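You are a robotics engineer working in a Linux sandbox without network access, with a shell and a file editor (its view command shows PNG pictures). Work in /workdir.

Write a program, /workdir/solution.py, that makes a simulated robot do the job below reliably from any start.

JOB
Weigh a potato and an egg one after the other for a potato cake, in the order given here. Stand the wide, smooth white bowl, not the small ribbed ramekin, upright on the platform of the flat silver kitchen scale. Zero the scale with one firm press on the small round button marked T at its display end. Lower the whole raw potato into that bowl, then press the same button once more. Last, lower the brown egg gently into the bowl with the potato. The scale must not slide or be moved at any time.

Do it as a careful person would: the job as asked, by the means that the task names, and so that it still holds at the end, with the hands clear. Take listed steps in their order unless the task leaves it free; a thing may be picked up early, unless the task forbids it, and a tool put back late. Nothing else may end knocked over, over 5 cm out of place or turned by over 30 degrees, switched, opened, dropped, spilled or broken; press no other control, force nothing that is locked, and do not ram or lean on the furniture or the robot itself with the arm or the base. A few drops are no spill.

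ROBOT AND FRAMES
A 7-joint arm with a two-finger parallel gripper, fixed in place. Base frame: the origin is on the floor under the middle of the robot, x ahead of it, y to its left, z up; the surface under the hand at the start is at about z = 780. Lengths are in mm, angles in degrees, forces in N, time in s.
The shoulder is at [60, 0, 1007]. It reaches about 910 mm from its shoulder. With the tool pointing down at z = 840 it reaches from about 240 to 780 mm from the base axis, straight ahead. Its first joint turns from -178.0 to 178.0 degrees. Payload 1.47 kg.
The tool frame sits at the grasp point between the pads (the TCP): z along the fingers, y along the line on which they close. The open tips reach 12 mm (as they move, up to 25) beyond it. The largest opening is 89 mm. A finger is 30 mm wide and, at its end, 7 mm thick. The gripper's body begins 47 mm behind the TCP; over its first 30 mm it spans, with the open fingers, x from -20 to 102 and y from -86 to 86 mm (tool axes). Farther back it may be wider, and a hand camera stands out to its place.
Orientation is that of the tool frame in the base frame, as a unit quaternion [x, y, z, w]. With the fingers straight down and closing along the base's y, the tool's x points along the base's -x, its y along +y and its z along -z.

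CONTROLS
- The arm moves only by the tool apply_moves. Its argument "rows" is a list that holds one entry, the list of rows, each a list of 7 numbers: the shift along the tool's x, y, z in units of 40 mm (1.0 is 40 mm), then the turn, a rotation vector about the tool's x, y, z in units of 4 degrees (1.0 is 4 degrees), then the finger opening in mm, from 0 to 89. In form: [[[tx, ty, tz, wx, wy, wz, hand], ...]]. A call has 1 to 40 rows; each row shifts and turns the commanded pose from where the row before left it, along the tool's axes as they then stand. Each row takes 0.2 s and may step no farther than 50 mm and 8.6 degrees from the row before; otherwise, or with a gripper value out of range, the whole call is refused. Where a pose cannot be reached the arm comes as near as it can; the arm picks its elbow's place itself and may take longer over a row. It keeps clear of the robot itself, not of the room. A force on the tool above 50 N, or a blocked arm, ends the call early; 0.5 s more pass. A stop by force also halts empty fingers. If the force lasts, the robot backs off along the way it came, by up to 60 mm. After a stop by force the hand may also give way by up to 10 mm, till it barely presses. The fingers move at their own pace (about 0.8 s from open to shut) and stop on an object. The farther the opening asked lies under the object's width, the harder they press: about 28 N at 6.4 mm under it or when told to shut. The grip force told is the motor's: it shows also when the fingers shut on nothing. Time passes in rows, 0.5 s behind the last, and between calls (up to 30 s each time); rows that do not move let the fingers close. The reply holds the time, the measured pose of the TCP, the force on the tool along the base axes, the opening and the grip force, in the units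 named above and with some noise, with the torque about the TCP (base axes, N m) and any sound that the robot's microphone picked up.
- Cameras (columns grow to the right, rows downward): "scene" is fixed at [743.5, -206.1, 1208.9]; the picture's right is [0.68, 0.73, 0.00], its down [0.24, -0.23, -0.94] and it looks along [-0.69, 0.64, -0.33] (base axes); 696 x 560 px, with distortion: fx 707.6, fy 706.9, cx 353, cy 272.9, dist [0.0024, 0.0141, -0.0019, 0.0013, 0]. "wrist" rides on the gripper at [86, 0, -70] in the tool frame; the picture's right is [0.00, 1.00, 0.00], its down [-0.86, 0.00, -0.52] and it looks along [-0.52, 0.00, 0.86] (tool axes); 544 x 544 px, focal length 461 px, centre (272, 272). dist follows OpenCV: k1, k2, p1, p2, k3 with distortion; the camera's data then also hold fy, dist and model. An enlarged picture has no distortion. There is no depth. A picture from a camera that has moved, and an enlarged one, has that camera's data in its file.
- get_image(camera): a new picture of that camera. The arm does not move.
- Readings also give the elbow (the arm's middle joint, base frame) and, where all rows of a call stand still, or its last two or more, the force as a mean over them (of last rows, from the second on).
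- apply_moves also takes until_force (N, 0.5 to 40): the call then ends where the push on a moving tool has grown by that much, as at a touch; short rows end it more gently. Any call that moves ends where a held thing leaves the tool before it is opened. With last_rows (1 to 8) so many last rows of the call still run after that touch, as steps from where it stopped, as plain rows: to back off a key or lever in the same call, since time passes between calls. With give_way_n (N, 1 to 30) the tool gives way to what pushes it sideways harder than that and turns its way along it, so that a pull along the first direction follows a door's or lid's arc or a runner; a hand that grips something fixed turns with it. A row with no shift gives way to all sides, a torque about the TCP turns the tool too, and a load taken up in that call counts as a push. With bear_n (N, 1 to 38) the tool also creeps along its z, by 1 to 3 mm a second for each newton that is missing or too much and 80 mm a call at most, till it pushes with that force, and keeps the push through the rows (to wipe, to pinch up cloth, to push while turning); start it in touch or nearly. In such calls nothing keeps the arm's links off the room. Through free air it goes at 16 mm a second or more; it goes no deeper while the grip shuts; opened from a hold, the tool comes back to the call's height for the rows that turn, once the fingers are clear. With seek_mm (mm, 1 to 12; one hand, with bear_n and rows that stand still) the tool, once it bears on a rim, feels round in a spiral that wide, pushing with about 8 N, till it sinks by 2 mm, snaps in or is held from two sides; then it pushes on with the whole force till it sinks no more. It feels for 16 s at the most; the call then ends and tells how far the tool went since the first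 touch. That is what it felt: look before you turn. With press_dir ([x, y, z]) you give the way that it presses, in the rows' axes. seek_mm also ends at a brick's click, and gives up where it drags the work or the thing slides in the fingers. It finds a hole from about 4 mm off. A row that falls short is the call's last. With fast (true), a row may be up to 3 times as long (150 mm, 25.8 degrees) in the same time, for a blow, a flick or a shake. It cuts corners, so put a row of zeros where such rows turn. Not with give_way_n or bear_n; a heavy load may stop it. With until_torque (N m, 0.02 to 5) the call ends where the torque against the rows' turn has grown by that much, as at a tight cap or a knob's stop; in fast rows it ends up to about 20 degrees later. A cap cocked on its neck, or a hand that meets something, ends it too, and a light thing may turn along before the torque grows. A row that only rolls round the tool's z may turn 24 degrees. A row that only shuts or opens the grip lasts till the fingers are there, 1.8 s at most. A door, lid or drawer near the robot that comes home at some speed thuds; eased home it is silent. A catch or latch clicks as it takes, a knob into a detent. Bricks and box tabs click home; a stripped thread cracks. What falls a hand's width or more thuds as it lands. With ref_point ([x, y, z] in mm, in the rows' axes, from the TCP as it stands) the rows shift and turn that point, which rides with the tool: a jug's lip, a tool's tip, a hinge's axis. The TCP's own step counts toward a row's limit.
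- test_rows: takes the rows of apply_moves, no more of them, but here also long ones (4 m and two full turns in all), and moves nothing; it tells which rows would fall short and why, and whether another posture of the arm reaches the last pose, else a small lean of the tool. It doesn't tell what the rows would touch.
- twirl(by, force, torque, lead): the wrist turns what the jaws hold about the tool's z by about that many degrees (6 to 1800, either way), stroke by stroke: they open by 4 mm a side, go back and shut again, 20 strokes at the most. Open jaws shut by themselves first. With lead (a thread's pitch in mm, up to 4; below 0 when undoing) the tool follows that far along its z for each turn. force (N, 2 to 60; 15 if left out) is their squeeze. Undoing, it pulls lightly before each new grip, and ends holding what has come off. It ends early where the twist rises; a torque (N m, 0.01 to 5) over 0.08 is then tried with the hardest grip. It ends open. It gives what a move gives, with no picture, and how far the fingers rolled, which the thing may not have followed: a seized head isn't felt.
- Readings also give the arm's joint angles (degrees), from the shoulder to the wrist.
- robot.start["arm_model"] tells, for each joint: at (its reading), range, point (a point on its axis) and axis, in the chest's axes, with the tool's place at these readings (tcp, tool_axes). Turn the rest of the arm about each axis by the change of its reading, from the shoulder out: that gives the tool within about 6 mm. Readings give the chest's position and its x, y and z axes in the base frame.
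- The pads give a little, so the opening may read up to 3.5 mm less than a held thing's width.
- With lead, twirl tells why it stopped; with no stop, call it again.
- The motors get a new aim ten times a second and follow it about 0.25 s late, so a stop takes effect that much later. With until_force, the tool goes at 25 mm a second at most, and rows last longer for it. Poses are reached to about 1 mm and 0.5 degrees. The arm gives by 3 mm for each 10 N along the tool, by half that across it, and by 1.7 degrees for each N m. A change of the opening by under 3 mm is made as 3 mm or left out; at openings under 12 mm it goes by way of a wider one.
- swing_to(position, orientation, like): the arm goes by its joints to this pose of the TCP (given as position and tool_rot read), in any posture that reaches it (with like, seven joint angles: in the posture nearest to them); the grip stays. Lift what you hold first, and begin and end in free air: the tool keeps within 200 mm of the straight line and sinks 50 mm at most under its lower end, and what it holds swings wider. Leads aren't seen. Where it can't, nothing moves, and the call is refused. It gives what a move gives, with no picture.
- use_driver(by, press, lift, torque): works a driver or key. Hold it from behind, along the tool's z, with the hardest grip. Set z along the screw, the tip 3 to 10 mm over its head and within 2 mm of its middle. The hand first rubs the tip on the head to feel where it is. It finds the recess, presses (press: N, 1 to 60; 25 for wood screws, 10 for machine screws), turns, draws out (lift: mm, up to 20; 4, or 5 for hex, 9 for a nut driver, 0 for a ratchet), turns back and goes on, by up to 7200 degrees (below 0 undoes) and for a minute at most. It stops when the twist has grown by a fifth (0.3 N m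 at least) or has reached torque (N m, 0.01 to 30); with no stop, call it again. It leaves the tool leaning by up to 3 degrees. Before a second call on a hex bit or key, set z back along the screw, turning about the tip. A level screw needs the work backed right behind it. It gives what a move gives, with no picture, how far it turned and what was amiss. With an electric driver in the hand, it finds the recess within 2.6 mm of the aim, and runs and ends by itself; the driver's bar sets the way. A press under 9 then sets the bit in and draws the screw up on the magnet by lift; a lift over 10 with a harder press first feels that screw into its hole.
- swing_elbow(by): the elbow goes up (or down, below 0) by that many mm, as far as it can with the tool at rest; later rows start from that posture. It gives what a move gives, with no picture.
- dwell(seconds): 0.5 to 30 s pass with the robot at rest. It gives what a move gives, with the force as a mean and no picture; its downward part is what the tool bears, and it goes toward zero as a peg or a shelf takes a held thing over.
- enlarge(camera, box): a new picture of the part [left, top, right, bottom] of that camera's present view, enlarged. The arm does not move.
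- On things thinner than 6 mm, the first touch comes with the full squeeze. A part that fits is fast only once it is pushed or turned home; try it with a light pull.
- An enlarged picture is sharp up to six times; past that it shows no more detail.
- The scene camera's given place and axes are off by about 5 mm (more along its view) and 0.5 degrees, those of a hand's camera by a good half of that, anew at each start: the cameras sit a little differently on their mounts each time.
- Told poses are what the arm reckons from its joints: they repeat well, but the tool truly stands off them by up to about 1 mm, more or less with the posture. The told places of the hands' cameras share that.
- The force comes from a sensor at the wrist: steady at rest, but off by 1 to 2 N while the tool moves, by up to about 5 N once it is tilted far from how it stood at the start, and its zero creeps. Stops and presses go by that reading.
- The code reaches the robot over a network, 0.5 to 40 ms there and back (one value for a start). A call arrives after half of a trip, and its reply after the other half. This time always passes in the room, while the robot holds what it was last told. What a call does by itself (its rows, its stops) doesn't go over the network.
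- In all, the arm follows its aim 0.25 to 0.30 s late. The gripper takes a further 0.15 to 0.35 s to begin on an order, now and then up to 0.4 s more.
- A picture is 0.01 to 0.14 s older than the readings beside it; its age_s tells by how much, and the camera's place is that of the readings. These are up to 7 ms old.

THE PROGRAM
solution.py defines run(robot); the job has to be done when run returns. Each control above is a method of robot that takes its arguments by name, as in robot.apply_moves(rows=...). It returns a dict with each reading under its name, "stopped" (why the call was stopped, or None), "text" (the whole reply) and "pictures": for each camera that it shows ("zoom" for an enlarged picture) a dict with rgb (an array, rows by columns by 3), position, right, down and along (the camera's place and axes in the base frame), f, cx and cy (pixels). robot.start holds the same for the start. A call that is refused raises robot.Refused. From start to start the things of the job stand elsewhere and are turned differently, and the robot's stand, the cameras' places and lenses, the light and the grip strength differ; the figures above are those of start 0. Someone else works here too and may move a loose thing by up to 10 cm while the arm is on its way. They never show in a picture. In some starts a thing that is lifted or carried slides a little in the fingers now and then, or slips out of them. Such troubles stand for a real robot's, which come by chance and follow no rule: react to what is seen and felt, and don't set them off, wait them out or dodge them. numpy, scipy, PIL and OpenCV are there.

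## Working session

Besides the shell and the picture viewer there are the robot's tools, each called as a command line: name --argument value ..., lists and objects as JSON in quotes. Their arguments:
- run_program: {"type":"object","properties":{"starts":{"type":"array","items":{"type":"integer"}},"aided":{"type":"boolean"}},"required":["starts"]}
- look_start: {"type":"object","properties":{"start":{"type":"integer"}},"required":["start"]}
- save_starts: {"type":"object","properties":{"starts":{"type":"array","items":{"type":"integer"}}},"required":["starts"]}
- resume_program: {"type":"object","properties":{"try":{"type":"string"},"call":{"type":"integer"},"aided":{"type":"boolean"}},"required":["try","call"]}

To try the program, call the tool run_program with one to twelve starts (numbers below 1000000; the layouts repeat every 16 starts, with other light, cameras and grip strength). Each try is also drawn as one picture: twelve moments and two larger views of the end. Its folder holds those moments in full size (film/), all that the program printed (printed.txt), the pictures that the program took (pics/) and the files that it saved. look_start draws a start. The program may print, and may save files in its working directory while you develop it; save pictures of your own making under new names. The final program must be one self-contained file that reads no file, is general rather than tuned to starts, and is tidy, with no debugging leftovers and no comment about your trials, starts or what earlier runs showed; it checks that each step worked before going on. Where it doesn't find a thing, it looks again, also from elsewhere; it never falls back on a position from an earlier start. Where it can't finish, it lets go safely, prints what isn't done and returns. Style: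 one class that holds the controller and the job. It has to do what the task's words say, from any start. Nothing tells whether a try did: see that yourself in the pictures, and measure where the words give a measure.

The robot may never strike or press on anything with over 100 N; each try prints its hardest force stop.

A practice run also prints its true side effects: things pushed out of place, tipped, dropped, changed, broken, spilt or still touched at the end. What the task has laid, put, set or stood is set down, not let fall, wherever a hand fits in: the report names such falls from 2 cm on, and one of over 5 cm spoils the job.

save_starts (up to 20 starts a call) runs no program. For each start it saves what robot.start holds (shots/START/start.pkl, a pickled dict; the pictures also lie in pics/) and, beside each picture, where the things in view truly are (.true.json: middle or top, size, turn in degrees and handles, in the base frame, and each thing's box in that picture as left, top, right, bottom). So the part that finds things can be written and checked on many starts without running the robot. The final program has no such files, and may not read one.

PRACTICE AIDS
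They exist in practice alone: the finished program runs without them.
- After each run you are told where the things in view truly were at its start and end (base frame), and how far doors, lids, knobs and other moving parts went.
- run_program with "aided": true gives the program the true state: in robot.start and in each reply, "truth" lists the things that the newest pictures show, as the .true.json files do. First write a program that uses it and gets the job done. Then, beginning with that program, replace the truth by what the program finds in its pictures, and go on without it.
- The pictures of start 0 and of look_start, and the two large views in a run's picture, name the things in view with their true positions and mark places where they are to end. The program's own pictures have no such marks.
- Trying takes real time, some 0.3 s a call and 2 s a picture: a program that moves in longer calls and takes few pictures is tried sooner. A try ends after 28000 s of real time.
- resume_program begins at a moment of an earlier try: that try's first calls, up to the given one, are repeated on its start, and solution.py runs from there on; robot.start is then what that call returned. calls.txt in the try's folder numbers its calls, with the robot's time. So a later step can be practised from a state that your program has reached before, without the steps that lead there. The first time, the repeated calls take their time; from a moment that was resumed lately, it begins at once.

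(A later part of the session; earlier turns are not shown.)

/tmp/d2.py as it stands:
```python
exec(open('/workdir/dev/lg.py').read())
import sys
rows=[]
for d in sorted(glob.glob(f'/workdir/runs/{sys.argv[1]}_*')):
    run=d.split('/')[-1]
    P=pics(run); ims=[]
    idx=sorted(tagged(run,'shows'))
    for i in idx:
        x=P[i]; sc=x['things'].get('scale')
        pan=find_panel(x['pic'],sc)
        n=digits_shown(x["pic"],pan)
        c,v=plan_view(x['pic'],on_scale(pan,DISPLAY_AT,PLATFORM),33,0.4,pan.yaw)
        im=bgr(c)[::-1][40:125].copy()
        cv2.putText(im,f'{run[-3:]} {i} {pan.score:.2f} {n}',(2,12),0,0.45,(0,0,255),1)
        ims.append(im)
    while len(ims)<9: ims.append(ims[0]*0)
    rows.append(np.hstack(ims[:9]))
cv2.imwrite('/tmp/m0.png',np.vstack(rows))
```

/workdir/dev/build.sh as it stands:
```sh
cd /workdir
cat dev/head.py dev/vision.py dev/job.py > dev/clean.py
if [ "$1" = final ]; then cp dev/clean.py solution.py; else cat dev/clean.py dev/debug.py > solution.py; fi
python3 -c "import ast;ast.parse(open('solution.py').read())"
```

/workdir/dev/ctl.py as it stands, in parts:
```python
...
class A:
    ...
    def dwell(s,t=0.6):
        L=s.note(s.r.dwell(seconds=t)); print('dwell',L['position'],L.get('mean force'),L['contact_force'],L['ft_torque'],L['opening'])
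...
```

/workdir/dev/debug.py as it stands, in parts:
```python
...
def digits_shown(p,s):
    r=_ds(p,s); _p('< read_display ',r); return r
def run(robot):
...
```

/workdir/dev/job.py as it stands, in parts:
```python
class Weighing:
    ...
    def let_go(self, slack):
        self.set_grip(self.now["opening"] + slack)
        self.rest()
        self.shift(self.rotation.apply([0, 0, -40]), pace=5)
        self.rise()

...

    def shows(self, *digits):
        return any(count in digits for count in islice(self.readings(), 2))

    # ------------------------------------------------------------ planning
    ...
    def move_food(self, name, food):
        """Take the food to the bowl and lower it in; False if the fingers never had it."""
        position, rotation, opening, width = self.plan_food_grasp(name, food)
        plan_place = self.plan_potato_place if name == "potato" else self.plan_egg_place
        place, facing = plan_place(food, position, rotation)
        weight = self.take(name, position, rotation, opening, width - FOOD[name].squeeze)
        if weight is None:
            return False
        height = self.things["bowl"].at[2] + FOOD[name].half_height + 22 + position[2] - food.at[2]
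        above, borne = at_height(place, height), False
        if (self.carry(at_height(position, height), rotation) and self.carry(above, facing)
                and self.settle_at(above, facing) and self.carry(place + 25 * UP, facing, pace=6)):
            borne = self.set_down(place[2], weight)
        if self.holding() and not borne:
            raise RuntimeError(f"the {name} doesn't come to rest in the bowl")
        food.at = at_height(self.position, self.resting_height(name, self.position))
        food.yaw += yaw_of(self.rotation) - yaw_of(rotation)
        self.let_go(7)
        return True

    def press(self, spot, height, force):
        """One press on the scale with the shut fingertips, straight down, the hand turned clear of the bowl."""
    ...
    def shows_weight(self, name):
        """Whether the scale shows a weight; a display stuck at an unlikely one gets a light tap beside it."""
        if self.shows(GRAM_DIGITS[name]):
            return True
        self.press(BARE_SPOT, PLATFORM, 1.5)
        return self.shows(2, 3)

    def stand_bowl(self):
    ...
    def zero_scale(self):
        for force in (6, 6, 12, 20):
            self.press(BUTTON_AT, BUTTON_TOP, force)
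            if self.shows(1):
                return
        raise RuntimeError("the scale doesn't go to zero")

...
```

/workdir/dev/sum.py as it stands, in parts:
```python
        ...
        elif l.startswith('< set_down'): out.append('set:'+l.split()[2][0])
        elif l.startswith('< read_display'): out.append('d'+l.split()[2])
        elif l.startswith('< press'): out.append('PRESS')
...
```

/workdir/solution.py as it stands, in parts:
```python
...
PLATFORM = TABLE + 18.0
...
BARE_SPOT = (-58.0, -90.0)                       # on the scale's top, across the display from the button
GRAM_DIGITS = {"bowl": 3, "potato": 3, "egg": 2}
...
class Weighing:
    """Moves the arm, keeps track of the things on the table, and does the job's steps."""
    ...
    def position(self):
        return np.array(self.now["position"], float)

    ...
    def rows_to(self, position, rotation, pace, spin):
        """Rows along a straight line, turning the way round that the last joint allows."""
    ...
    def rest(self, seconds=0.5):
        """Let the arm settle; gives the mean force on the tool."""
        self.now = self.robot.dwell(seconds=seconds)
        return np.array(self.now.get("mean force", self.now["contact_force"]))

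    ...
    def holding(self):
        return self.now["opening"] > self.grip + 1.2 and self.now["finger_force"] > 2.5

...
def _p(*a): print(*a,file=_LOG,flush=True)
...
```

View /tmp/m0.png

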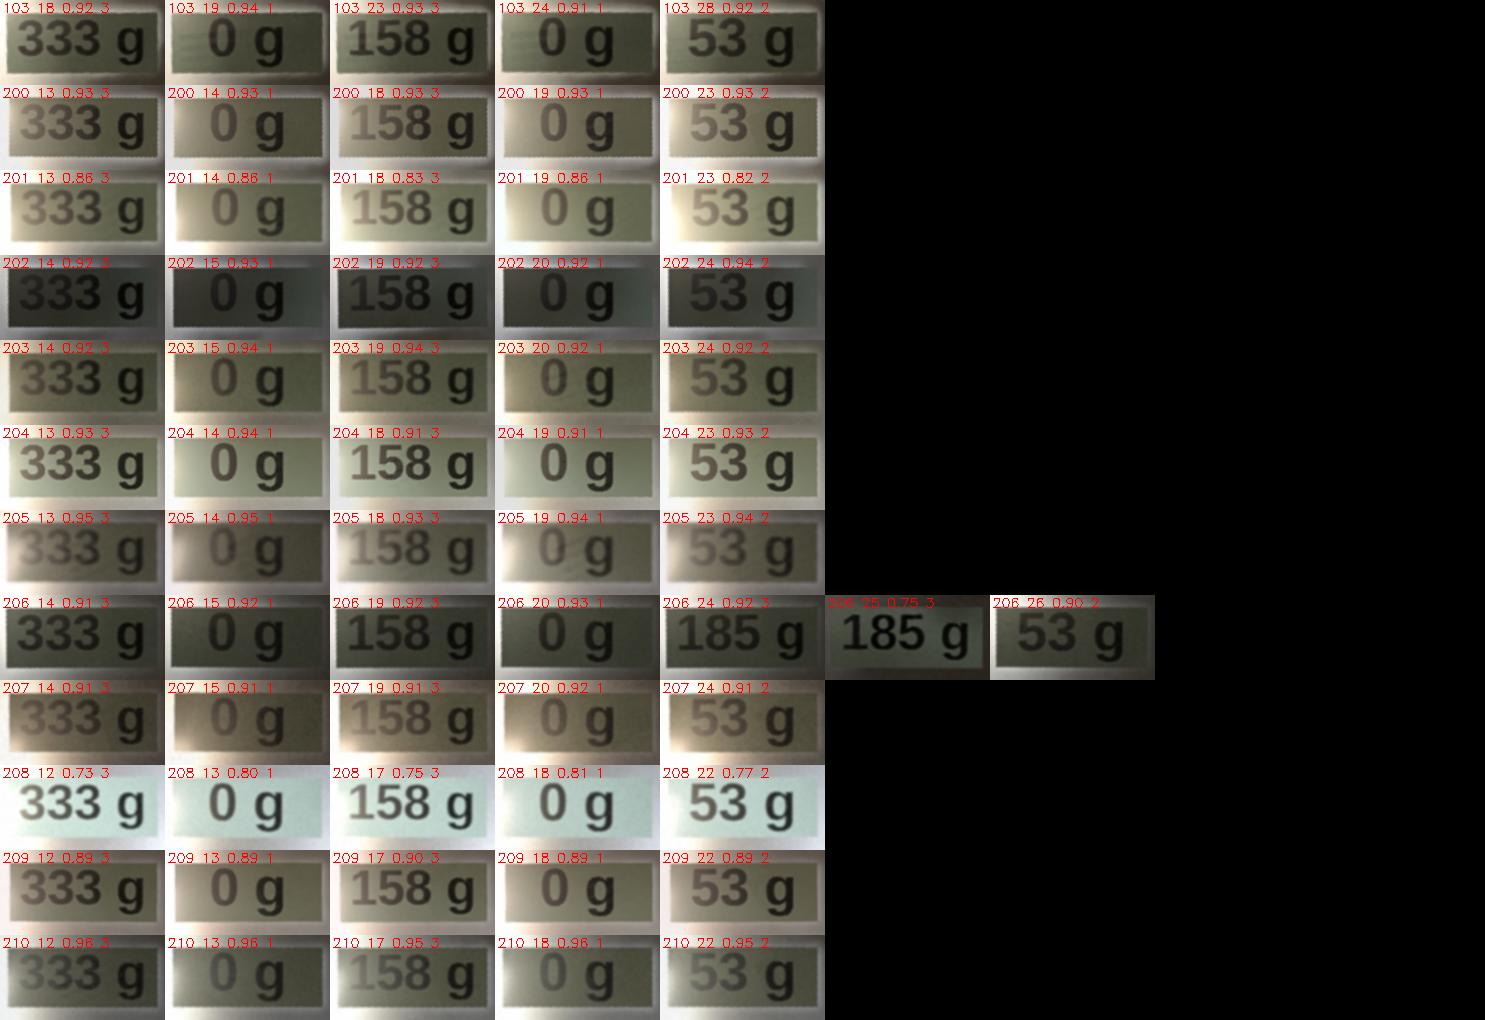

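```bash
cd /workdir && cat > dev/fault.py <<'E'

# ======== practice-only fault injection: lets the held thing go once, somewhere on its way
_FAULTS=None; _CUR=[None,0]
_take=Weighing.take
def _take2(s,name,*a):
    _CUR[:]=[name,0]; return _take(s,name,*a)
Weighing.take=_take2
_carry=Weighing.carry
def _carry2(s,position,rotation=None,pace=14.0):
    global _FAULTS
    if _FAULTS is None:
        g=np.random.default_rng(int(abs(np.sum(s.robot.start['pictures']['wrist']['rgb'][::7,::7].astype(int)))))
        _FAULTS={'bowl':(int(g.integers(1,3)),g.uniform(.15,.95)),'potato':(int(g.choice([1,2,2,2,3])),g.uniform(.1,.95)),'egg':(int(g.choice([1,2,3])),g.uniform(.1,.95))}
        for k in list(_FAULTS):
            if k not in WHICH: del _FAULTS[k]
    _CUR[1]+=1
    f=_FAULTS.get(_CUR[0])
    if f and f[0]==_CUR[1]:
        del _FAULTS[_CUR[0]]
        rot=s.rotation if rotation is None else rotation
        rows=s.rows_to(position,rot,pace,6); rows=rows[:max(1,int(len(rows)*f[1]))][:40]
        s.now=s.robot.apply_moves(rows=[rows])
        _p('FAULT',_CUR[0],f,s.position); print('FAULT',_CUR[0],f[0],round(f[1],2),s.position.round())
        s.now=s.robot.apply_moves(rows=[[[0,0,0,0,0,0,min(89,s.now['opening']+(16 if _CUR[0]=='bowl' else 8))]]])
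        s.robot.dwell(seconds=1)
        s.now=s.robot.apply_moves(rows=[[[0,0,0,0,0,0,s.grip]]])
        s.rest(1.0)
        if not s.holding(): return False
    return _carry(s,position,rotation,pace)
Weighing.carry=_carry2
E
bash dev/build.sh; echo "WHICH=('bowl','potato')" >> solution.py; cat dev/fault.py >> solution.py
```

```text
(no output)
```

run_program --starts '[220,221,222,223,224,225,226,227]' --aided true

```text
start 220: the program ran to its end; ended at 368 s after 269 calls; force stops 0; side effects: none; picture: runs/017_start220/film.png
truly, at the start (base frame, mm): serving dish middle [501.0, 229.0, 814.0], turned 138.0 degrees; kitchen scale pan top [239.0, 522.0, 798.0], turned -45.0 degrees; kitchen scale tare button middle [204.0, 409.0, 799.0], slid to -0.0 (shut 0.0, open 2.0); potato middle [61.0, 651.0, 806.0], turned 21.0 degrees; egg middle [452.0, 498.0, 813.0], turned -53.0 degrees; kitchen scale middle [226.0, 509.0, 789.0], turned -45.0 degrees
truly, at the end (base frame, mm): serving dish middle [242.0, 528.0, 832.0], turned 139.0 degrees; kitchen scale tare button middle [204.0, 409.0, 799.0], slid to -0.0 (shut 0.0, open 2.0); potato middle [237.0, 537.0, 836.0], turned 66.0 degrees; egg middle [274.0, 501.0, 849.0], turned -67.0 degrees; kitchen scale middle [226.0, 509.0, 789.0], turned -45.0 degrees; ramekin middle [438.0, 509.0, 803.0], turned -45.0 degrees; teaspoon middle [191.0, 757.0, 787.0], turned -33.0 degrees
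truly, parts that move: kitchen scale tare button slides from 0 (shut) to 2 (open) mm: -0 at the start, -0 to -0 on the way, -0 at the end; salt spout flap turns from 0 (shut) to 55 (open) degrees: -0 at the start, -0 to -0 on the way, -0 at the end
FAULT bowl 1 0.6 [454. 172. 875.]
FAULT potato 3 0.9 [234. 530. 871.]
Done: the potato and the egg are weighed and lie in the bowl on the scale.

start 221: the program ran to its end; ended at 652 s after 464 calls; force stops 0; side effects: none; picture: runs/017_start221/film.png
truly, at the start (base frame, mm): serving dish middle [534.0, 188.0, 814.0], turned -165.0 degrees; kitchen scale pan top [274.0, 487.0, 798.0], turned -45.0 degrees; kitchen scale tare button middle [240.0, 374.0, 799.0], slid to -0.0 (shut 0.0, open 2.0); potato middle [39.0, 553.0, 806.0], turned -143.0 degrees; egg middle [487.0, 463.0, 813.0], turned -53.0 degrees; kitchen scale middle [261.0, 474.0, 789.0], turned -45.0 degrees; teaspoon middle [226.0, 721.0, 787.0], turned -33.0 degrees
truly, at the end (base frame, mm): serving dish middle [275.0, 493.0, 832.0], turned 142.0 degrees; kitchen scale tare button middle [240.0, 375.0, 799.0], slid to -0.0 (shut 0.0, open 2.0); potato middle [267.0, 496.0, 833.0], turned -108.0 degrees; egg middle [312.0, 472.0, 856.0], turned -59.0 degrees; kitchen scale middle [261.0, 475.0, 789.0], turned -45.0 degrees; teaspoon middle [226.0, 721.0, 787.0], turned -33.0 degrees; ramekin middle [474.0, 474.0, 803.0], turned -45.0 degrees
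truly, parts that move: kitchen scale tare button slides from 0 (shut) to 2 (open) mm: -0 at the start, -0 to -0 on the way, -0 at the end
FAULT bowl 2 0.65 [418. 253. 890.]
FAULT potato 2 0.25 [ 91. 537. 921.]
Done: the potato and the egg are weighed and lie in the bowl on the scale.

start 222: the program ran to its end; ended at 389 s after 256 calls; force stops 0; side effects: potato was let fall 4 cm into its place; picture: runs/017_start222/film.png
truly, at the start (base frame, mm): serving dish middle [413.0, 221.0, 814.0], turned 176.0 degrees; kitchen scale pan top [181.0, 427.0, 798.0], turned -5.0 degrees; kitchen scale tare button middle [226.0, 319.0, 799.0], slid to -0.0 (shut 0.0, open 2.0); potato middle [71.0, 646.0, 806.0], turned -54.0 degrees; egg middle [452.0, 427.0, 813.0], turned -53.0 degrees; kitchen scale middle [179.0, 409.0, 789.0], turned -5.0 degrees
truly, at the end (base frame, mm): serving dish middle [184.0, 436.0, 832.0], turned 174.0 degrees; kitchen scale pan top [181.0, 427.0, 798.0], turned -5.0 degrees; kitchen scale tare button middle [226.0, 319.0, 799.0], slid to -0.0 (shut 0.0, open 2.0); potato middle [178.0, 444.0, 836.0], turned 71.0 degrees; egg middle [221.0, 415.0, 851.0], turned -59.0 degrees; kitchen scale middle [179.0, 409.0, 789.0], turned -5.0 degrees; ramekin middle [438.0, 438.0, 803.0], turned -45.0 degrees; teaspoon middle [191.0, 686.0, 787.0], turned -33.0 degrees
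truly, parts that move: kitchen scale tare button slides from 0 (shut) to 2 (open) mm: -0 at the start, -0 to -0 on the way, -0 at the end; salt spout flap turns from 0 (shut) to 55 (open) degrees: -0 at the start, -0 to -0 on the way, -0 at the end
FAULT bowl 1 0.69 [371. 163. 876.]
FAULT potato 3 0.65 [177. 435. 888.]
Done: the potato and the egg are weighed and lie in the bowl on the scale.

start 223: the program ran to its end; ended at 483 s after 353 calls; force stops 0; side effects: none; picture: runs/017_start223/film.png
truly, at the start (base frame, mm): serving dish middle [631.0, 173.0, 814.0], turned 135.0 degrees; kitchen scale pan top [315.0, 468.0, 798.0], turned -53.0 degrees; kitchen scale tare button middle [264.0, 362.0, 799.0], slid to -0.0 (shut 0.0, open 2.0); potato middle [184.0, 564.0, 806.0], turned 32.0 degrees; egg middle [523.0, 427.0, 813.0], turned -53.0 degrees; kitchen scale middle [300.0, 458.0, 789.0], turned -53.0 degrees
truly, at the end (base frame, mm): serving dish middle [323.0, 464.0, 832.0], turned 125.0 degrees; kitchen scale tare button middle [265.0, 363.0, 799.0], slid to -0.0 (shut 0.0, open 2.0); potato middle [310.0, 469.0, 829.0], turned 54.0 degrees; egg middle [357.0, 441.0, 848.0], turned -57.0 degrees; kitchen scale middle [300.0, 459.0, 789.0], turned -53.0 degrees; ramekin middle [509.0, 438.0, 803.0], turned -45.0 degrees; teaspoon middle [264.0, 691.0, 787.0], turned -30.0 degrees
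truly, parts that move: kitchen scale tare button slides from 0 (shut) to 2 (open) mm: -0 at the start, -0 to -0 on the way, -0 at the end; salt spout flap turns from 0 (shut) to 55 (open) degrees: -0 at the start, -0 to -0 on the way, -0 at the end
FAULT bowl 2 0.57 [453. 209. 891.]
FAULT potato 2 0.6 [259. 509. 923.]
Done: the potato and the egg are weighed and lie in the bowl on the scale.

start 224: the program ran to its end; ended at 516 s after 346 calls; force stops 0; side effects: none; picture: runs/017_start224/film.png
truly, at the start (base frame, mm): serving dish middle [327.0, 224.0, 814.0], turned -107.0 degrees; kitchen scale pan top [203.0, 487.0, 798.0], turned -45.0 degrees; kitchen scale tare button middle [169.0, 374.0, 799.0], slid to -0.0 (shut 0.0, open 2.0); potato middle [33.0, 634.0, 806.0], turned -158.0 degrees; egg middle [417.0, 463.0, 813.0], turned -53.0 degrees; kitchen scale middle [191.0, 474.0, 789.0], turned -45.0 degrees; measuring jug middle [586.0, 398.0, 833.0], turned -20.0 degrees; ramekin middle [403.0, 474.0, 803.0], turned -45.0 degrees; small glass bowl middle [709.0, 329.0, 801.0], turned -45.0 degrees; tub lid middle [707.0, 433.0, 832.0], turned -59.0 degrees; butter wrapper middle [771.0, 261.0, 811.0], its own corners [[748.0, 268.0, 810.0], [765.0, 238.0, 811.0], [794.0, 255.0, 811.0], [777.0, 284.0, 810.0]], 100% lying open; small glass bowl middle [770.0, 263.0, 801.0], turned -45.0 degrees; butter piece middle [772.0, 260.0, 798.0]
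truly, at the end (base frame, mm): serving dish middle [206.0, 493.0, 832.0], turned -109.0 degrees; kitchen scale tare button middle [169.0, 374.0, 799.0], slid to -0.0 (shut 0.0, open 2.0); potato middle [200.0, 496.0, 833.0], turned -102.0 degrees; egg middle [250.0, 482.0, 855.0], turned -26.0 degrees; kitchen scale middle [191.0, 474.0, 789.0], turned -45.0 degrees; ramekin middle [405.0, 475.0, 803.0], turned -46.0 degrees; teaspoon middle [155.0, 721.0, 787.0], turned -33.0 degrees
truly, parts that move: kitchen scale tare button slides from 0 (shut) to 2 (open) mm: -0 at the start, -0 to -0 on the way, -0 at the end
FAULT bowl 2 0.27 [307. 226. 890.]
FAULT potato 2 0.45 [105. 573. 922.]
Done: the potato and the egg are weighed and lie in the bowl on the scale.

start 225: the program ran to its end; ended at 396 s after 263 calls; force stops 0; side effects: none; picture: runs/017_start225/film.png
truly, at the start (base frame, mm): serving dish middle [336.0, 334.0, 814.0], turned 163.0 degrees; kitchen scale pan top [274.0, 557.0, 798.0], turned -45.0 degrees; kitchen scale tare button middle [240.0, 445.0, 799.0], slid to -0.0 (shut 0.0, open 2.0); potato middle [-16.0, 648.0, 806.0], turned 61.0 degrees; egg middle [488.0, 533.0, 813.0], turned -53.0 degrees; kitchen scale middle [262.0, 544.0, 789.0], turned -45.0 degrees; ramekin middle [474.0, 544.0, 803.0], turned -45.0 degrees
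truly, at the end (base frame, mm): serving dish middle [277.0, 562.0, 832.0], turned 166.0 degrees; kitchen scale tare button middle [240.0, 445.0, 799.0], slid to -0.0 (shut 0.0, open 2.0); potato middle [268.0, 565.0, 833.0], turned 73.0 degrees; egg middle [312.0, 539.0, 851.0], turned -51.0 degrees; kitchen scale middle [262.0, 544.0, 789.0], turned -45.0 degrees; ramekin middle [474.0, 544.0, 803.0], turned -45.0 degrees; teaspoon middle [226.0, 792.0, 787.0], turned -33.0 degrees
truly, parts that move: kitchen scale tare button slides from 0 (shut) to 2 (open) mm: -0 at the start, -0 to -0 on the way, -0 at the end
FAULT bowl 1 0.55 [299. 273. 876.]
FAULT potato 2 0.71 [176. 593. 922.]
Done: the potato and the egg are weighed and lie in the bowl on the scale.

start 226: the program ran to its end; ended at 420 s after 288 calls; force stops 0; side effects: none; picture: runs/017_start226/film.png
truly, at the start (base frame, mm): serving dish middle [483.0, 237.0, 814.0], turned 36.0 degrees; kitchen scale pan top [310.0, 522.0, 798.0], turned -45.0 degrees; kitchen scale tare button middle [275.0, 410.0, 799.0], slid to -0.0 (shut 0.0, open 2.0); potato middle [153.0, 595.0, 806.0], turned -49.0 degrees; egg middle [523.0, 498.0, 813.0], turned -53.0 degrees; kitchen scale middle [297.0, 509.0, 789.0], turned -45.0 degrees
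truly, at the end (base frame, mm): serving dish middle [312.0, 526.0, 832.0], turned 36.0 degrees; kitchen scale tare button middle [275.0, 410.0, 799.0], slid to -0.0 (shut 0.0, open 2.0); potato middle [303.0, 530.0, 833.0], turned 71.0 degrees; egg middle [350.0, 507.0, 853.0], turned -58.0 degrees; kitchen scale middle [297.0, 509.0, 789.0], turned -45.0 degrees; ramekin middle [509.0, 509.0, 803.0], turned -45.0 degrees; teaspoon middle [261.0, 757.0, 787.0], turned -33.0 degrees
truly, parts that move: kitchen scale tare button slides from 0 (shut) to 2 (open) mm: -0 at the start, -0 to -0 on the way, -0 at the end
FAULT bowl 2 0.38 [374. 286. 890.]
FAULT potato 1 0.31 [153. 594. 856.]
Done: the potato and the egg are weighed and lie in the bowl on the scale.

start 227: the program ran to its end; ended at 449 s after 298 calls; force stops 0; side effects: none; picture: runs/017_start227/film.png
truly, at the start (base frame, mm): serving dish middle [346.0, 309.0, 814.0], turned 112.0 degrees; kitchen scale pan top [248.0, 536.0, 798.0], turned -44.0 degrees; kitchen scale tare button middle [216.0, 423.0, 799.0], slid to -0.0 (shut 0.0, open 2.0); potato middle [169.0, 684.0, 806.0], turned -151.0 degrees; egg middle [487.0, 534.0, 813.0], turned -53.0 degrees; kitchen scale middle [236.0, 523.0, 789.0], turned -44.0 degrees
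truly, at the end (base frame, mm): serving dish middle [251.0, 545.0, 832.0], turned 110.0 degrees; kitchen scale tare button middle [216.0, 423.0, 799.0], slid to -0.0 (shut 0.0, open 2.0); potato middle [244.0, 548.0, 830.0], turned -116.0 degrees; egg middle [294.0, 534.0, 860.0], turned -39.0 degrees; kitchen scale middle [236.0, 523.0, 789.0], turned -44.0 degrees; ramekin middle [474.0, 545.0, 803.0], turned -45.0 degrees; teaspoon middle [226.0, 792.0, 787.0], turned -33.0 degrees
truly, parts that move: kitchen scale tare button slides from 0 (shut) to 2 (open) mm: -0 at the start, -0 to -0 on the way, -0 at the end
FAULT bowl 1 0.69 [376. 295. 875.]
FAULT potato 2 0.57 [203. 615. 922.]
Done: the potato and the egg are weighed and lie in the bowl on the scale.
```

```bash
cd /workdir && python3 dev/sum.py 017 | grep -v "^      j1"; grep -n "FAULT" -A60 runs/017_start221/log.txt | grep -v "dwell\|apply_m\|swing_" | cut -c1-200 | head -60
```

```text
017_start220 |bowl take:3.51 set:T d3 <click> PRESS d1 |potato take:1.78 d3 <click> PRESS d1 |egg take:0.61 set:T d2
017_start221 |bowl take:None |bowl take:3.37 set:T |bowl take:3.47 set:T |bowl take:3.35 set:T dNone d3 <click> PRESS d1 |potato take:1.65 <thud> miss d1 d1 PRESS d1 d1 |potato take:1.68 set:T dNone d3 <click> PRESS d1 |egg take:0.55 set:T dNone d2
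017_start222 |bowl take:3.23 set:T d3 <click> PRESS d1 |potato take:1.48 d3 <click> PRESS d1 |egg take:0.64 set:T d2
017_start223 |bowl take:3.34 set:T d3 <click> PRESS d1 |potato take:1.74 miss d1 d1 PRESS d1 d1 miss miss |potato take:1.46 set:T d3 <click> PRESS d1 |egg take:0.68 set:T d2
017_start224 |bowl take:3.69 |bowl take:3.66 set:T d3 <click> PRESS d1 |potato take:1.73 <thud> |potato GONE take:None |potato take:1.94 set:T d3 <click> PRESS d1 |egg take:0.69 set:T d2
017_start225 |bowl take:3.28 set:T d3 <click> PRESS d1 |potato take:1.62 |potato take:1.45 set:T d3 <click> PRESS d1 |egg take:0.50 set:T d2
017_start226 |bowl take:3.63 set:T d3 <click> PRESS d1 |potato take:2.23 |potato take:1.76 set:T dNone d3 <click> PRESS d1 |egg take:0.73 set:T d2
017_start227 |bowl GONE take:None |bowl take:3.30 set:T d3 <click> PRESS d1 |potato take:1.87 miss d1 d1 PRESS d1 d1 miss miss |potato take:1.56 set:T d3 <click> PRESS d1 |egg take:0.57 set:T d2
158:FAULT bowl (2, 0.6541732112626027) [417.5 253.4 890.4]
160-      TRUE serving dish [456.0, 296.0, 825.0] -166.0 24
163-      TRUE serving dish [468.0, 305.0, 838.0] -167.0 6
165-      TRUE serving dish [468.0, 305.0, 839.0] -167.0 6
167-      TRUE serving dish [394.0, 336.0, 822.0] -170.0 15
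169-      TRUE serving dish [312.0, 447.0, 846.0] 172.0 44
170-      TRUE kitchen scale tare button [240.0, 375.0, 799.0] None None
171-      TRUE kitchen scale [261.0, 475.0, 789.0] -45.0 0
173-      TRUE serving dish [311.0, 447.0, 846.0] 172.0 44
175-      TRUE serving dish [312.0, 447.0, 846.0] 172.0 44
177-      TRUE serving dish [312.0, 447.0, 846.0] 173.0 43
180-      TRUE serving dish [312.0, 448.0, 846.0] 174.0 44
182-      TRUE serving dish [311.0, 448.0, 846.0] 174.0 44
184-      TRUE serving dish [311.0, 449.0, 846.0] 173.0 43
185-> set_down (863.00, 3.37)
188-      TRUE serving dish [313.0, 455.0, 846.0] 176.0 47
193-      TRUE serving dish [314.0, 455.0, 846.0] 176.0 47
198-      TRUE serving dish [313.0, 455.0, 846.0] 176.0 47
209-      TRUE serving dish [312.0, 455.0, 846.0] 175.0 47
212-      TRUE serving dish [313.0, 455.0, 846.0] 175.0 48
217-      TRUE serving dish [312.0, 455.0, 846.0] 174.0 48
--
499:FAULT potato (2, 0.2492561216230019) [ 91.1 537.4 921.1]
501-      TRUE potato [95.0, 528.0, 816.0] -165.0 24
503-      TRUE potato [82.0, 516.0, 807.0] -173.0 5
505-      TRUE potato [82.0, 518.0, 806.0] -173.0 0
507-> let_go (7)
511-< let_go  None  cpu 0.0
512-< move_food  True  cpu 2.9
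513-> weighed (potato)
514-> locate (bowl)
517-    pic 31
518-< detect bowl {at=[275.5, 491.9, 865.0] yaw=0.00 score=0.88} err [1.5, -1.1] dz 33 dyaw 38.0 cpu 0.0
519-< locate  ({at=[275.5, 491.9, 865.0] yaw=0.00 score=0.88}, <pic>) err [1.5, -1.1] dz 33 dyaw 38.0 cpu 0.0
520-< detect potato None  cpu 0.1
521-> shows (3)
524-    pic 32
525-< read_display  1
528-    pic 33
529-< read_display  1
530-< shows  False  cpu 0.1
531-> press ((-58.00, -90.00), 798.00, 1.50)
539-< press  None  cpu 0.1
540-> shows (2, 3)
546-    pic 34
547-< read_display  1
550-    pic 35
551-< read_display  1
552-< shows  False  cpu 0.1
553-< weighed  False  cpu 0.5
554-> locate (potato)
557-    pic 36
558-< detect potato {at=[80.3, 517.0, 806.5] yaw=-179.07 length=97.12 width=70.97 score=0.78} err [-1.7, -1.0] dz 0 dyaw -6.1 cpu 1.1
559-< locate  ({at=[80.3, 517.0, 806.5] yaw=-179.07 length=97.12 width=70.97 score=0.78}, <pic>) err [-1.7, -1.0] dz 0 dyaw -6.1 cpu 1.1
```

```bash
cd /workdir && python3 - <<'E'
def sub(f,a,b):
    s=open(f).read(); assert s.count(a)==1,(f,a,s.count(a)); open(f,'w').write(s.replace(a,b))
J='dev/job.py'
sub(J,'''    def shows(self, *digits):
        return any(count in digits for count in islice(self.readings(), 2))
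''','''    def read_display(self, expected):
        """How many digits the scale shows; an unexpected count is read again from elsewhere."""
        readings = self.readings()
        return expected if next(readings) == expected else next(readings)
''')
sub(J,'''        if self.shows(GRAM_DIGITS[name]):
            return True
        self.press(BARE_SPOT, PLATFORM, 1.5)
        return self.shows(2, 3)
''','''        digits = self.read_display(GRAM_DIGITS[name])
        if digits not in (1, GRAM_DIGITS[name]):
            self.press(BARE_SPOT, PLATFORM, 1.5)
            digits = self.read_display(GRAM_DIGITS[name])
        return digits > 1
''')
sub(J,'if self.shows(1):','if self.read_display(1) == 1:')
sub('dev/debug.py',"'shows'","'read_display'")
sub('dev/debug.py',"'< read_display '","'< digits '")
sub('dev/sum.py',"'< read_display'","'< digits'")
E
sed -i "s/tagged(run,'shows')/tagged(run,'read_display')/" /tmp/d2.py
bash dev/build.sh; echo "WHICH=('egg',)" >> solution.py; cat dev/fault.py >> solution.py
```

```text
(no output)
```

run_program --starts '[228,229,230,231,232,233,234,235]' --aided true

```text
start 228: the program ran to its end; ended at 343 s after 223 calls; force stops 0; side effects: egg box egg1 broken; egg box egg1 was dropped, not set down; egg was let fall 6093 cm into its place; picture: runs/018_start228/film.png
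truly, at the start (base frame, mm): serving dish middle [527.0, 201.0, 814.0], turned -160.0 degrees; kitchen scale pan top [178.0, 543.0, 798.0], turned -53.0 degrees; kitchen scale tare button middle [128.0, 436.0, 799.0], slid to -0.0 (shut 0.0, open 2.0); potato middle [53.0, 632.0, 806.0], turned -137.0 degrees; egg middle [487.0, 463.0, 813.0], turned -53.0 degrees; kitchen scale middle [164.0, 532.0, 789.0], turned -53.0 degrees
truly, at the end (base frame, mm): serving dish middle [181.0, 545.0, 832.0], turned -162.0 degrees; kitchen scale tare button middle [128.0, 436.0, 799.0], slid to -0.0 (shut 0.0, open 2.0); potato middle [172.0, 547.0, 833.0], turned -100.0 degrees; egg middle [25476.0, -14777.0, -60022.0], turned -163.0 degrees; kitchen scale middle [164.0, 532.0, 789.0], turned -53.0 degrees; teaspoon middle [226.0, 721.0, 787.0], turned -33.0 degrees
truly, parts that move: kitchen scale tare button slides from 0 (shut) to 2 (open) mm: -0 at the start, -0 to -0 on the way, -0 at the end; salt spout flap turns from 0 (shut) to 55 (open) degrees: -0 at the start, -0 to -0 on the way, -0 at the end
FAULT egg 2 0.84 [270. 524. 924.]
Done: the potato and the egg are weighed and lie in the bowl on the scale.

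start 229: the program ran to its end; ended at 320 s after 210 calls; force stops 0; side effects: egg box egg1 broken; egg box egg1 was dropped, not set down; egg was let fall 6088 cm into its place; picture: runs/018_start229/film.png
truly, at the start (base frame, mm): serving dish middle [513.0, 178.0, 814.0], turned 77.0 degrees; kitchen scale pan top [251.0, 559.0, 798.0], turned -42.0 degrees; kitchen scale tare button middle [223.0, 445.0, 799.0], slid to -0.0 (shut 0.0, open 2.0); potato middle [105.0, 646.0, 806.0], turned -158.0 degrees; egg middle [452.0, 498.0, 813.0], turned -53.0 degrees; kitchen scale middle [239.0, 546.0, 789.0], turned -42.0 degrees
truly, at the end (base frame, mm): serving dish middle [252.0, 564.0, 832.0], turned 77.0 degrees; kitchen scale tare button middle [223.0, 445.0, 799.0], slid to -0.0 (shut 0.0, open 2.0); potato middle [245.0, 567.0, 834.0], turned -103.0 degrees; egg middle [25451.0, -14742.0, -59993.0], turned -88.0 degrees; kitchen scale middle [239.0, 546.0, 789.0], turned -42.0 degrees; ramekin middle [438.0, 509.0, 803.0], turned -45.0 degrees; teaspoon middle [191.0, 757.0, 787.0], turned -33.0 degrees
truly, parts that move: kitchen scale tare button slides from 0 (shut) to 2 (open) mm: -0 at the start, -0 to -0 on the way, -0 at the end; salt spout flap turns from 0 (shut) to 55 (open) degrees: -0 at the start, -0 to -0 on the way, -0 at the end
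FAULT egg 2 0.66 [352. 534. 924.]
Done: the potato and the egg are weighed and lie in the bowl on the scale.

start 230: the program ran to its end; ended at 355 s after 220 calls; force stops 0; side effects: egg was let fall 4 cm into its place; picture: runs/018_start230/film.png
truly, at the start (base frame, mm): serving dish middle [496.0, 185.0, 814.0], turned -63.0 degrees; kitchen scale pan top [239.0, 451.0, 798.0], turned -45.0 degrees; kitchen scale tare button middle [204.0, 339.0, 799.0], slid to -0.0 (shut 0.0, open 2.0); potato middle [112.0, 596.0, 806.0], turned -158.0 degrees; egg middle [452.0, 427.0, 813.0], turned -53.0 degrees; kitchen scale middle [226.0, 438.0, 789.0], turned -45.0 degrees
truly, at the end (base frame, mm): serving dish middle [240.0, 457.0, 832.0], turned -63.0 degrees; kitchen scale tare button middle [204.0, 339.0, 799.0], slid to -0.0 (shut 0.0, open 2.0); potato middle [230.0, 461.0, 834.0], turned -111.0 degrees; egg middle [279.0, 439.0, 845.0], turned -74.0 degrees; kitchen scale middle [226.0, 438.0, 789.0], turned -45.0 degrees; ramekin middle [439.0, 438.0, 803.0], turned -45.0 degrees; teaspoon middle [191.0, 686.0, 787.0], turned -33.0 degrees
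truly, parts that move: kitchen scale tare button slides from 0 (shut) to 2 (open) mm: -0 at the start, -0 to -0 on the way, -0 at the end
FAULT egg 3 0.34 [272. 439. 913.]
Done: the potato and the egg are weighed and lie in the bowl on the scale.

start 231: the program ran to its end; ended at 492 s after 328 calls; force stops 0; side effects: egg box egg1 broken; egg box egg1 was dropped, not set down; egg was let fall 6090 cm into its place; picture: runs/018_start231/film.png
truly, at the start (base frame, mm): serving dish middle [545.0, 239.0, 814.0], turned -140.0 degrees; kitchen scale pan top [253.0, 470.0, 798.0], turned -27.0 degrees; kitchen scale tare button middle [254.0, 352.0, 799.0], slid to -0.0 (shut 0.0, open 2.0); potato middle [67.0, 549.0, 806.0], turned 173.0 degrees; egg middle [523.0, 498.0, 813.0], turned -53.0 degrees; kitchen scale middle [244.0, 454.0, 789.0], turned -27.0 degrees
truly, at the end (base frame, mm): serving dish middle [253.0, 477.0, 832.0], turned -141.0 degrees; kitchen scale tare button middle [254.0, 352.0, 799.0], slid to -0.0 (shut 0.0, open 2.0); potato middle [246.0, 482.0, 834.0], turned -109.0 degrees; egg middle [25520.0, -14746.0, -59992.0], turned -98.0 degrees; kitchen scale middle [244.0, 454.0, 789.0], turned -27.0 degrees
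truly, parts that move: kitchen scale tare button slides from 0 (shut) to 2 (open) mm: -0 at the start, -0 to -0 on the way, -0 at the end
FAULT egg 2 0.57 [391. 482. 925.]
Stopped: the egg is nowhere to be seen. Not done: lower the egg into the bowl.

start 232: the program ran to its end; ended at 317 s after 208 calls; force stops 0; side effects: egg was let fall 4 cm into its place; picture: runs/018_start232/film.png
truly, at the start (base frame, mm): serving dish middle [482.0, 240.0, 814.0], turned -125.0 degrees; kitchen scale pan top [244.0, 494.0, 798.0], turned -37.0 degrees; kitchen scale tare button middle [224.0, 378.0, 799.0], slid to -0.0 (shut 0.0, open 2.0); potato middle [27.0, 604.0, 806.0], turned 56.0 degrees; egg middle [488.0, 463.0, 813.0], turned -53.0 degrees; kitchen scale middle [233.0, 480.0, 789.0], turned -37.0 degrees
truly, at the end (base frame, mm): serving dish middle [245.0, 500.0, 832.0], turned -126.0 degrees; kitchen scale tare button middle [224.0, 378.0, 799.0], slid to -0.0 (shut 0.0, open 2.0); potato middle [237.0, 502.0, 833.0], turned 74.0 degrees; egg middle [285.0, 482.0, 847.0], turned -76.0 degrees; kitchen scale middle [233.0, 480.0, 789.0], turned -37.0 degrees; ramekin middle [473.0, 473.0, 803.0], turned -45.0 degrees; teaspoon middle [226.0, 721.0, 787.0], turned -33.0 degrees
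truly, parts that move: kitchen scale tare button slides from 0 (shut) to 2 (open) mm: -0 at the start, -0 to -0 on the way, -0 at the end; salt spout flap turns from 0 (shut) to 55 (open) degrees: -0 at the start, -0 to -0 on the way, -0 at the end
FAULT egg 3 0.52 [278. 481. 913.]
Done: the potato and the egg are weighed and lie in the bowl on the scale.

start 233: the program ran to its end; ended at 312 s after 200 calls; force stops 0; side effects: egg was let fall 4 cm into its place; picture: runs/018_start233/film.png
truly, at the start (base frame, mm): serving dish middle [422.0, 333.0, 814.0], turned -42.0 degrees; kitchen scale pan top [274.0, 486.0, 798.0], turned -45.0 degrees; kitchen scale tare button middle [240.0, 374.0, 799.0], slid to -0.0 (shut 0.0, open 2.0); potato middle [70.0, 499.0, 806.0], turned 127.0 degrees; egg middle [488.0, 463.0, 813.0], turned -53.0 degrees; kitchen scale middle [262.0, 474.0, 789.0], turned -45.0 degrees
truly, at the end (base frame, mm): serving dish middle [278.0, 490.0, 832.0], turned -42.0 degrees; kitchen scale tare button middle [240.0, 374.0, 799.0], slid to -0.0 (shut 0.0, open 2.0); potato middle [267.0, 493.0, 834.0], turned -105.0 degrees; egg middle [317.0, 474.0, 845.0], turned -47.0 degrees; kitchen scale middle [262.0, 474.0, 789.0], turned -45.0 degrees; ramekin middle [474.0, 474.0, 803.0], turned -45.0 degrees
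truly, parts that move: kitchen scale tare button slides from 0 (shut) to 2 (open) mm: -0 at the start, -0 to -0 on the way, -0 at the end
FAULT egg 3 0.69 [314. 480. 902.]
Done: the potato and the egg are weighed and lie in the bowl on the scale.

start 234: the program ran to its end; ended at 472 s after 305 calls; force stops 0; side effects: egg box egg1 broken; egg box egg1 was dropped, not set down; egg was let fall 6083 cm into its place; picture: runs/018_start234/film.png
truly, at the start (base frame, mm): serving dish middle [485.0, 144.0, 814.0], turned 13.0 degrees; kitchen scale pan top [242.0, 358.0, 798.0], turned -16.0 degrees; kitchen scale tare button middle [267.0, 243.0, 799.0], slid to -0.0 (shut 0.0, open 2.0); potato middle [138.0, 559.0, 806.0], turned -11.0 degrees; egg middle [488.0, 392.0, 813.0], turned -53.0 degrees; kitchen scale middle [237.0, 341.0, 789.0], turned -16.0 degrees; ramekin middle [474.0, 403.0, 803.0], turned -45.0 degrees; teaspoon middle [226.0, 651.0, 787.0], turned -33.0 degrees
truly, at the end (base frame, mm): serving dish middle [241.0, 363.0, 832.0], turned 13.0 degrees; kitchen scale tare button middle [267.0, 243.0, 799.0], slid to -0.0 (shut 0.0, open 2.0); potato middle [235.0, 365.0, 832.0], turned 70.0 degrees; egg middle [25477.0, -14850.0, -59980.0], turned -75.0 degrees; kitchen scale middle [237.0, 341.0, 789.0], turned -16.0 degrees
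truly, parts that move: kitchen scale tare button slides from 0 (shut) to 2 (open) mm: -0 at the start, -0 to -0 on the way, -0 at the end
FAULT egg 1 0.49 [477. 400. 876.]
Stopped: the egg is nowhere to be seen. Not done: lower the egg into the bowl.

start 235: the program ran to its end; ended at 450 s after 293 calls; force stops 0; side effects: egg box egg1 broken; egg box egg1 was dropped, not set down; egg was let fall 6085 cm into its place; picture: runs/018_start235/film.png
truly, at the start (base frame, mm): serving dish middle [510.0, 76.0, 814.0], turned -73.0 degrees; kitchen scale pan top [310.0, 451.0, 798.0], turned -45.0 degrees; kitchen scale tare button middle [275.0, 339.0, 799.0], slid to -0.0 (shut 0.0, open 2.0); potato middle [126.0, 515.0, 806.0], turned -44.0 degrees; egg middle [523.0, 427.0, 813.0], turned -53.0 degrees; kitchen scale middle [297.0, 439.0, 789.0], turned -45.0 degrees; teaspoon middle [261.0, 686.0, 787.0], turned -33.0 degrees
truly, at the end (base frame, mm): serving dish middle [309.0, 456.0, 832.0], turned -73.0 degrees; kitchen scale tare button middle [275.0, 339.0, 799.0], slid to -0.0 (shut 0.0, open 2.0); potato middle [302.0, 459.0, 833.0], turned 68.0 degrees; egg middle [25512.0, -14814.0, -59979.0], turned -68.0 degrees; kitchen scale middle [297.0, 439.0, 789.0], turned -45.0 degrees
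truly, parts that move: kitchen scale tare button slides from 0 (shut) to 2 (open) mm: -0 at the start, -0 to -0 on the way, -0 at the end
FAULT egg 1 0.63 [513. 435. 887.]
Stopped: the egg is nowhere to be seen. Not done: lower the egg into the bowl.
```

```bash
cd /workdir && python3 - <<'E'
def sub(f,a,b):
    s=open(f).read(); assert s.count(a)==1,(f,a,s.count(a)); open(f,'w').write(s.replace(a,b))
J='dev/job.py'
sub(J,'False if the fingers never had it.','False if the fingers missed or lost it.')
sub(J,'''        self.let_go(7)
        return True
''','''        self.let_go(7)
        return borne
''')
E
python3 - <<'E'
import glob,re,numpy as np
N={'bowl':'serving dish','potato':'potato','egg':'egg'}
res={k:[] for k in N}
for f in sorted(glob.glob('/workdir/runs/0[01][0-9]_*/log.txt')):
    if f.split('/')[-2][:3] not in ('008','009','010','011','016','018'): continue
    T={};cur=None;pos=None;d0=None;fault=False
    for l in open(f):
        m=re.match(r'\s+TRUE (.*?) (\[[^\]]*\])',l)
        if m: T[m[1]]=np.array(eval(m[2]))
        m=re.match(r'\s+#\d+ \d+s \w+ \d* (\[[^\]]*\])',l)
        if m: pos=np.array(eval(m[1]))
        if l.startswith('> take'): cur=l.split()[2].strip('(,')
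        if l.startswith('< take') and 'None' not in l and N[cur] in T: d0=np.linalg.norm(pos-T[N[cur]])
        if l.startswith('> set_down') and d0 is not None:
            d=np.linalg.norm(pos-T[N[cur]])-d0; res[cur].append((round(d,1),f.split('/')[-2])); d0=None
for k,v in res.items(): print(k,len(v),[x for x in v if abs(x[0])>2])
E
```

```text
bowl 48 [(np.float64(3.4), '008_start7'), (np.float64(2.2), '010_start11'), (np.float64(4.2), '011_start103'), (np.float64(3.3), '011_start107'), (np.float64(3.8), '011_start109')]
potato 48 []
egg 39 []
```

```bash
cd /workdir && bash dev/build.sh final && wc solution.py && awk 'length>118{print FILENAME": "FNR": "length}' solution.py; python3 -m pyflakes solution.py 2>&1 | head; python3 - <<'E'
import ast,re
s=open('/workdir/solution.py').read(); t=ast.parse(s)
names=[n.name for n in ast.walk(t) if isinstance(n,(ast.FunctionDef,ast.ClassDef))]
names+=[x.id for n in t.body if isinstance(n,ast.Assign) for tt in n.targets for x in ast.walk(tt) if isinstance(x,ast.Name)]
names+=[a.asname or a.name for n in t.body if isinstance(n,(ast.Import,ast.ImportFrom)) for a in n.names]
print('unused:',[n for n in names if len(re.findall(r'\b'+n+r'\b',s))<2])
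print('classes:',[n.name for n in ast.walk(t) if isinstance(n,ast.ClassDef)])
print([l for l in s.split('\n') if re.search(r'\bopen\(|truth|print\(|trial|pickle|imread|imwrite',l)])
E
sed -n 1,62p solution.py; sed -n '/def press/,$p' solution.py
```

```text
  920  5272 45526 solution.py
solution.py: 700: 120
python3.13: No module named pyflakes
unused: ['__init__', 'BUTTON_OUTLINE']
classes: ['Weighing']
['                print(f"Stopped: {trouble}. Not done: {\'; \'.join(name for name, _ in steps[number:])}.")', '        print("Done: the potato and the egg are weighed and lie in the bowl on the scale.")']
"""Weigh a potato and an egg, one after the other, in a bowl on a kitchen scale.

Lengths are in mm, angles in degrees and forces in N, all in the base frame.
"""
from itertools import chain, islice, product
from types import SimpleNamespace

import cv2
import numpy as np
from scipy import fft, ndimage, optimize
from scipy.spatial.transform import Rotation

# The room and the things.
TABLE = 780.0
PLATFORM = TABLE + 18.0
BUTTON_TOP = PLATFORM + 3.0
SCALE_SIZE, SCALE_CORNER = (168.0, 218.0), 18.0
DISPLAY_SIZE = (60.0, 24.0)
DISPLAY_AT, BUTTON_AT, PAN_AT = (0.0, -86.5), (55.0, -86.5), (0.0, 17.5)   # in the scale's axes
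BUTTON_RADIUS = 9.0
BOWL_RADIUS, BOWL_HEIGHT, BOWL_FLOOR = 74.5, 67.0, 8.0
RAMEKIN_RADIUS, RAMEKIN_INSIDE, RAMEKIN_HEIGHT, RAMEKIN_FLOOR = 44.5, 39.5, 45.0, 8.0

# Bounds of each food's outline from above, half its height at rest, and how far over the bowl's floor
# it comes to lie. Then for its grasp: how much wider the fingers open, the room they like beside
# them, how far under its middle their tips go, and how far under its width they are told to close.
FOOD = {
    "potato": SimpleNamespace(length=(72, 108), width=(48, 80), half_height=26.5, propped=0.0,
                              slack=18.0, margin=6.0, depth=10.0, squeeze=9.0),
    "egg": SimpleNamespace(length=(39, 66), width=(35, 50), half_height=24.0, propped=22.0,
                           slack=5.5, margin=0.3, depth=10.0, squeeze=4.5),
}

# The robot.
SHOULDER = np.array([60.0, 0.0, 1007.0])
WRIST_BEHIND, WRIST_ASIDE = 247.0, 76.0   # from the TCP to the wrist's middle
ARM_SPAN = (220.0, 638.0)                 # from the shoulder to the wrist's middle
CAMERA_AT = np.array([86.0, 0.0, -70.0])
CAMERA_SLANT = 31.1
WIDE_OPEN = 89.0
UP = np.array([0.0, 0.0, 1.0])
TOOL_DOWN = Rotation.from_quat([0, 1, 0, 0])

# The job.
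BOWL_SPOT = (PAN_AT[0] - 3.0, PAN_AT[1] + 5.0)   # leaves the hand room at the button
BARE_SPOT = (-58.0, -90.0)                       # on the scale's top, across the display from the button
GRAM_DIGITS = {"bowl": 3, "potato": 3, "egg": 2}
TRAVEL_HEIGHT = TABLE + 155.0
SWING_HEIGHT = TABLE + 300.0
VIEW_DISTANCE = {"scale": 380.0, "bowl": 330.0, "potato": 270.0, "egg": 235.0}
LEAST_SCORE = {"scale": 0.48, "bowl": 0.55, "potato": 0.3, "egg": 0.3}
ATTEMPTS = 7


# ---------------------------------------------------------------- geometry

def heading(angle):
    return np.array([np.cos(np.radians(angle)), np.sin(np.radians(angle)), 0.0])


def angle_of(vector):
    return np.degrees(np.arctan2(vector[1], vector[0]))
    def press(self, spot, height, force):
        """One press on the scale with the shut fingertips, straight down, the hand turned clear of the bowl."""
        target, options = on_scale(self.things["scale"], spot, height), []
        for yaw, aside in product(range(0, 360, 5), (-4, 0, 4)):
            position = target + aside * heading(yaw) + tip_reach(0) * UP
            if reachable(position, tool(yaw)):
                room = self.room(position - 3 * UP, tool(yaw), 0, ["scale"])
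                options.append((0.5 * abs(aside) - min(room, 20), position, tool(yaw)))
        position, rotation = self.cheapest(options, "reach the scale's display end")
        self.travel(position + 50 * UP, rotation, 0)
        self.move(position + 6 * UP, rotation, pace=5, until_force=4)
        if self.now["stopped"] or not self.settle_at(position + 6 * UP, rotation):
            return
        down, up = [0, 0, 0.5 / 40, 0, 0, 0, 0], [0, 0, -5 / 40, 0, 0, 0, 0]
        rows = [down] * int(22 + 0.7 * force) + [up] * 4
        self.now = self.robot.apply_moves(rows=[rows], until_force=force, last_rows=4)

    # ------------------------------------------------------------ the job

    def shows_weight(self, name):
        """Whether the scale shows a weight; a display stuck at an unlikely one gets a light tap beside it."""
        digits = self.read_display(GRAM_DIGITS[name])
        if digits not in (1, GRAM_DIGITS[name]):
            self.press(BARE_SPOT, PLATFORM, 1.5)
            digits = self.read_display(GRAM_DIGITS[name])
        return digits > 1

    def stand_bowl(self):
        self.survey()
        self.calibrate()
        for _ in range(ATTEMPTS):
            goal = on_scale(self.locate("scale")[0], BOWL_SPOT, PLATFORM + BOWL_HEIGHT)
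            bowl, _ = self.locate("bowl")
            if apart(bowl.at, goal) < 12 and self.shows_weight("bowl"):
                return
            self.move_bowl(bowl, goal)
        raise RuntimeError("the bowl doesn't stand on the scale's platform")

    def zero_scale(self):
        for force in (6, 6, 12, 20):
            self.press(BUTTON_AT, BUTTON_TOP, force)
            if self.read_display(1) == 1:
                return
        raise RuntimeError("the scale doesn't go to zero")

    def weighed(self, name):
        """Whether the zeroed scale shows a weight again, and the food isn't seen beside the bowl."""
        bowl, picture = self.locate("bowl")
        food = self.detect(name, picture, bowl.at, 160)
        if food:
            self.things[name] = food
        return (food is None or self.in_bowl(food.at)) and self.shows_weight(name)

    def add(self, name):
        for _ in range(ATTEMPTS):
            food, _ = self.locate(name)
            if (self.in_bowl(food.at) or self.move_food(name, food)) and self.weighed(name):
                return
        raise RuntimeError(f"the {name} isn't in the bowl")

    def give_up(self):
        """Put down whatever is held where it is, and draw the hand back."""
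        if self.holding():
            self.move(at_height(self.position, TABLE + 20), pace=2, until_force=2.5)
            self.let_go(12)
        self.rise()

    def run(self):
        steps = [("stand the bowl on the scale", self.stand_bowl),
                 ("zero the scale", self.zero_scale),
                 ("lower the potato into the bowl", lambda: self.add("potato")),
                 ("zero the scale again", self.zero_scale),
                 ("lower the egg into the bowl", lambda: self.add("egg"))]
        for number, (_, step) in enumerate(steps):
            try:
                step()
            except (RuntimeError, self.robot.Refused) as trouble:
                self.give_up()
                print(f"Stopped: {trouble}. Not done: {'; '.join(name for name, _ in steps[number:])}.")
                return
        self.shift(60 * UP)
        print("Done: the potato and the egg are weighed and lie in the bowl on the scale.")


def run(robot):
    Weighing(robot).run()
```

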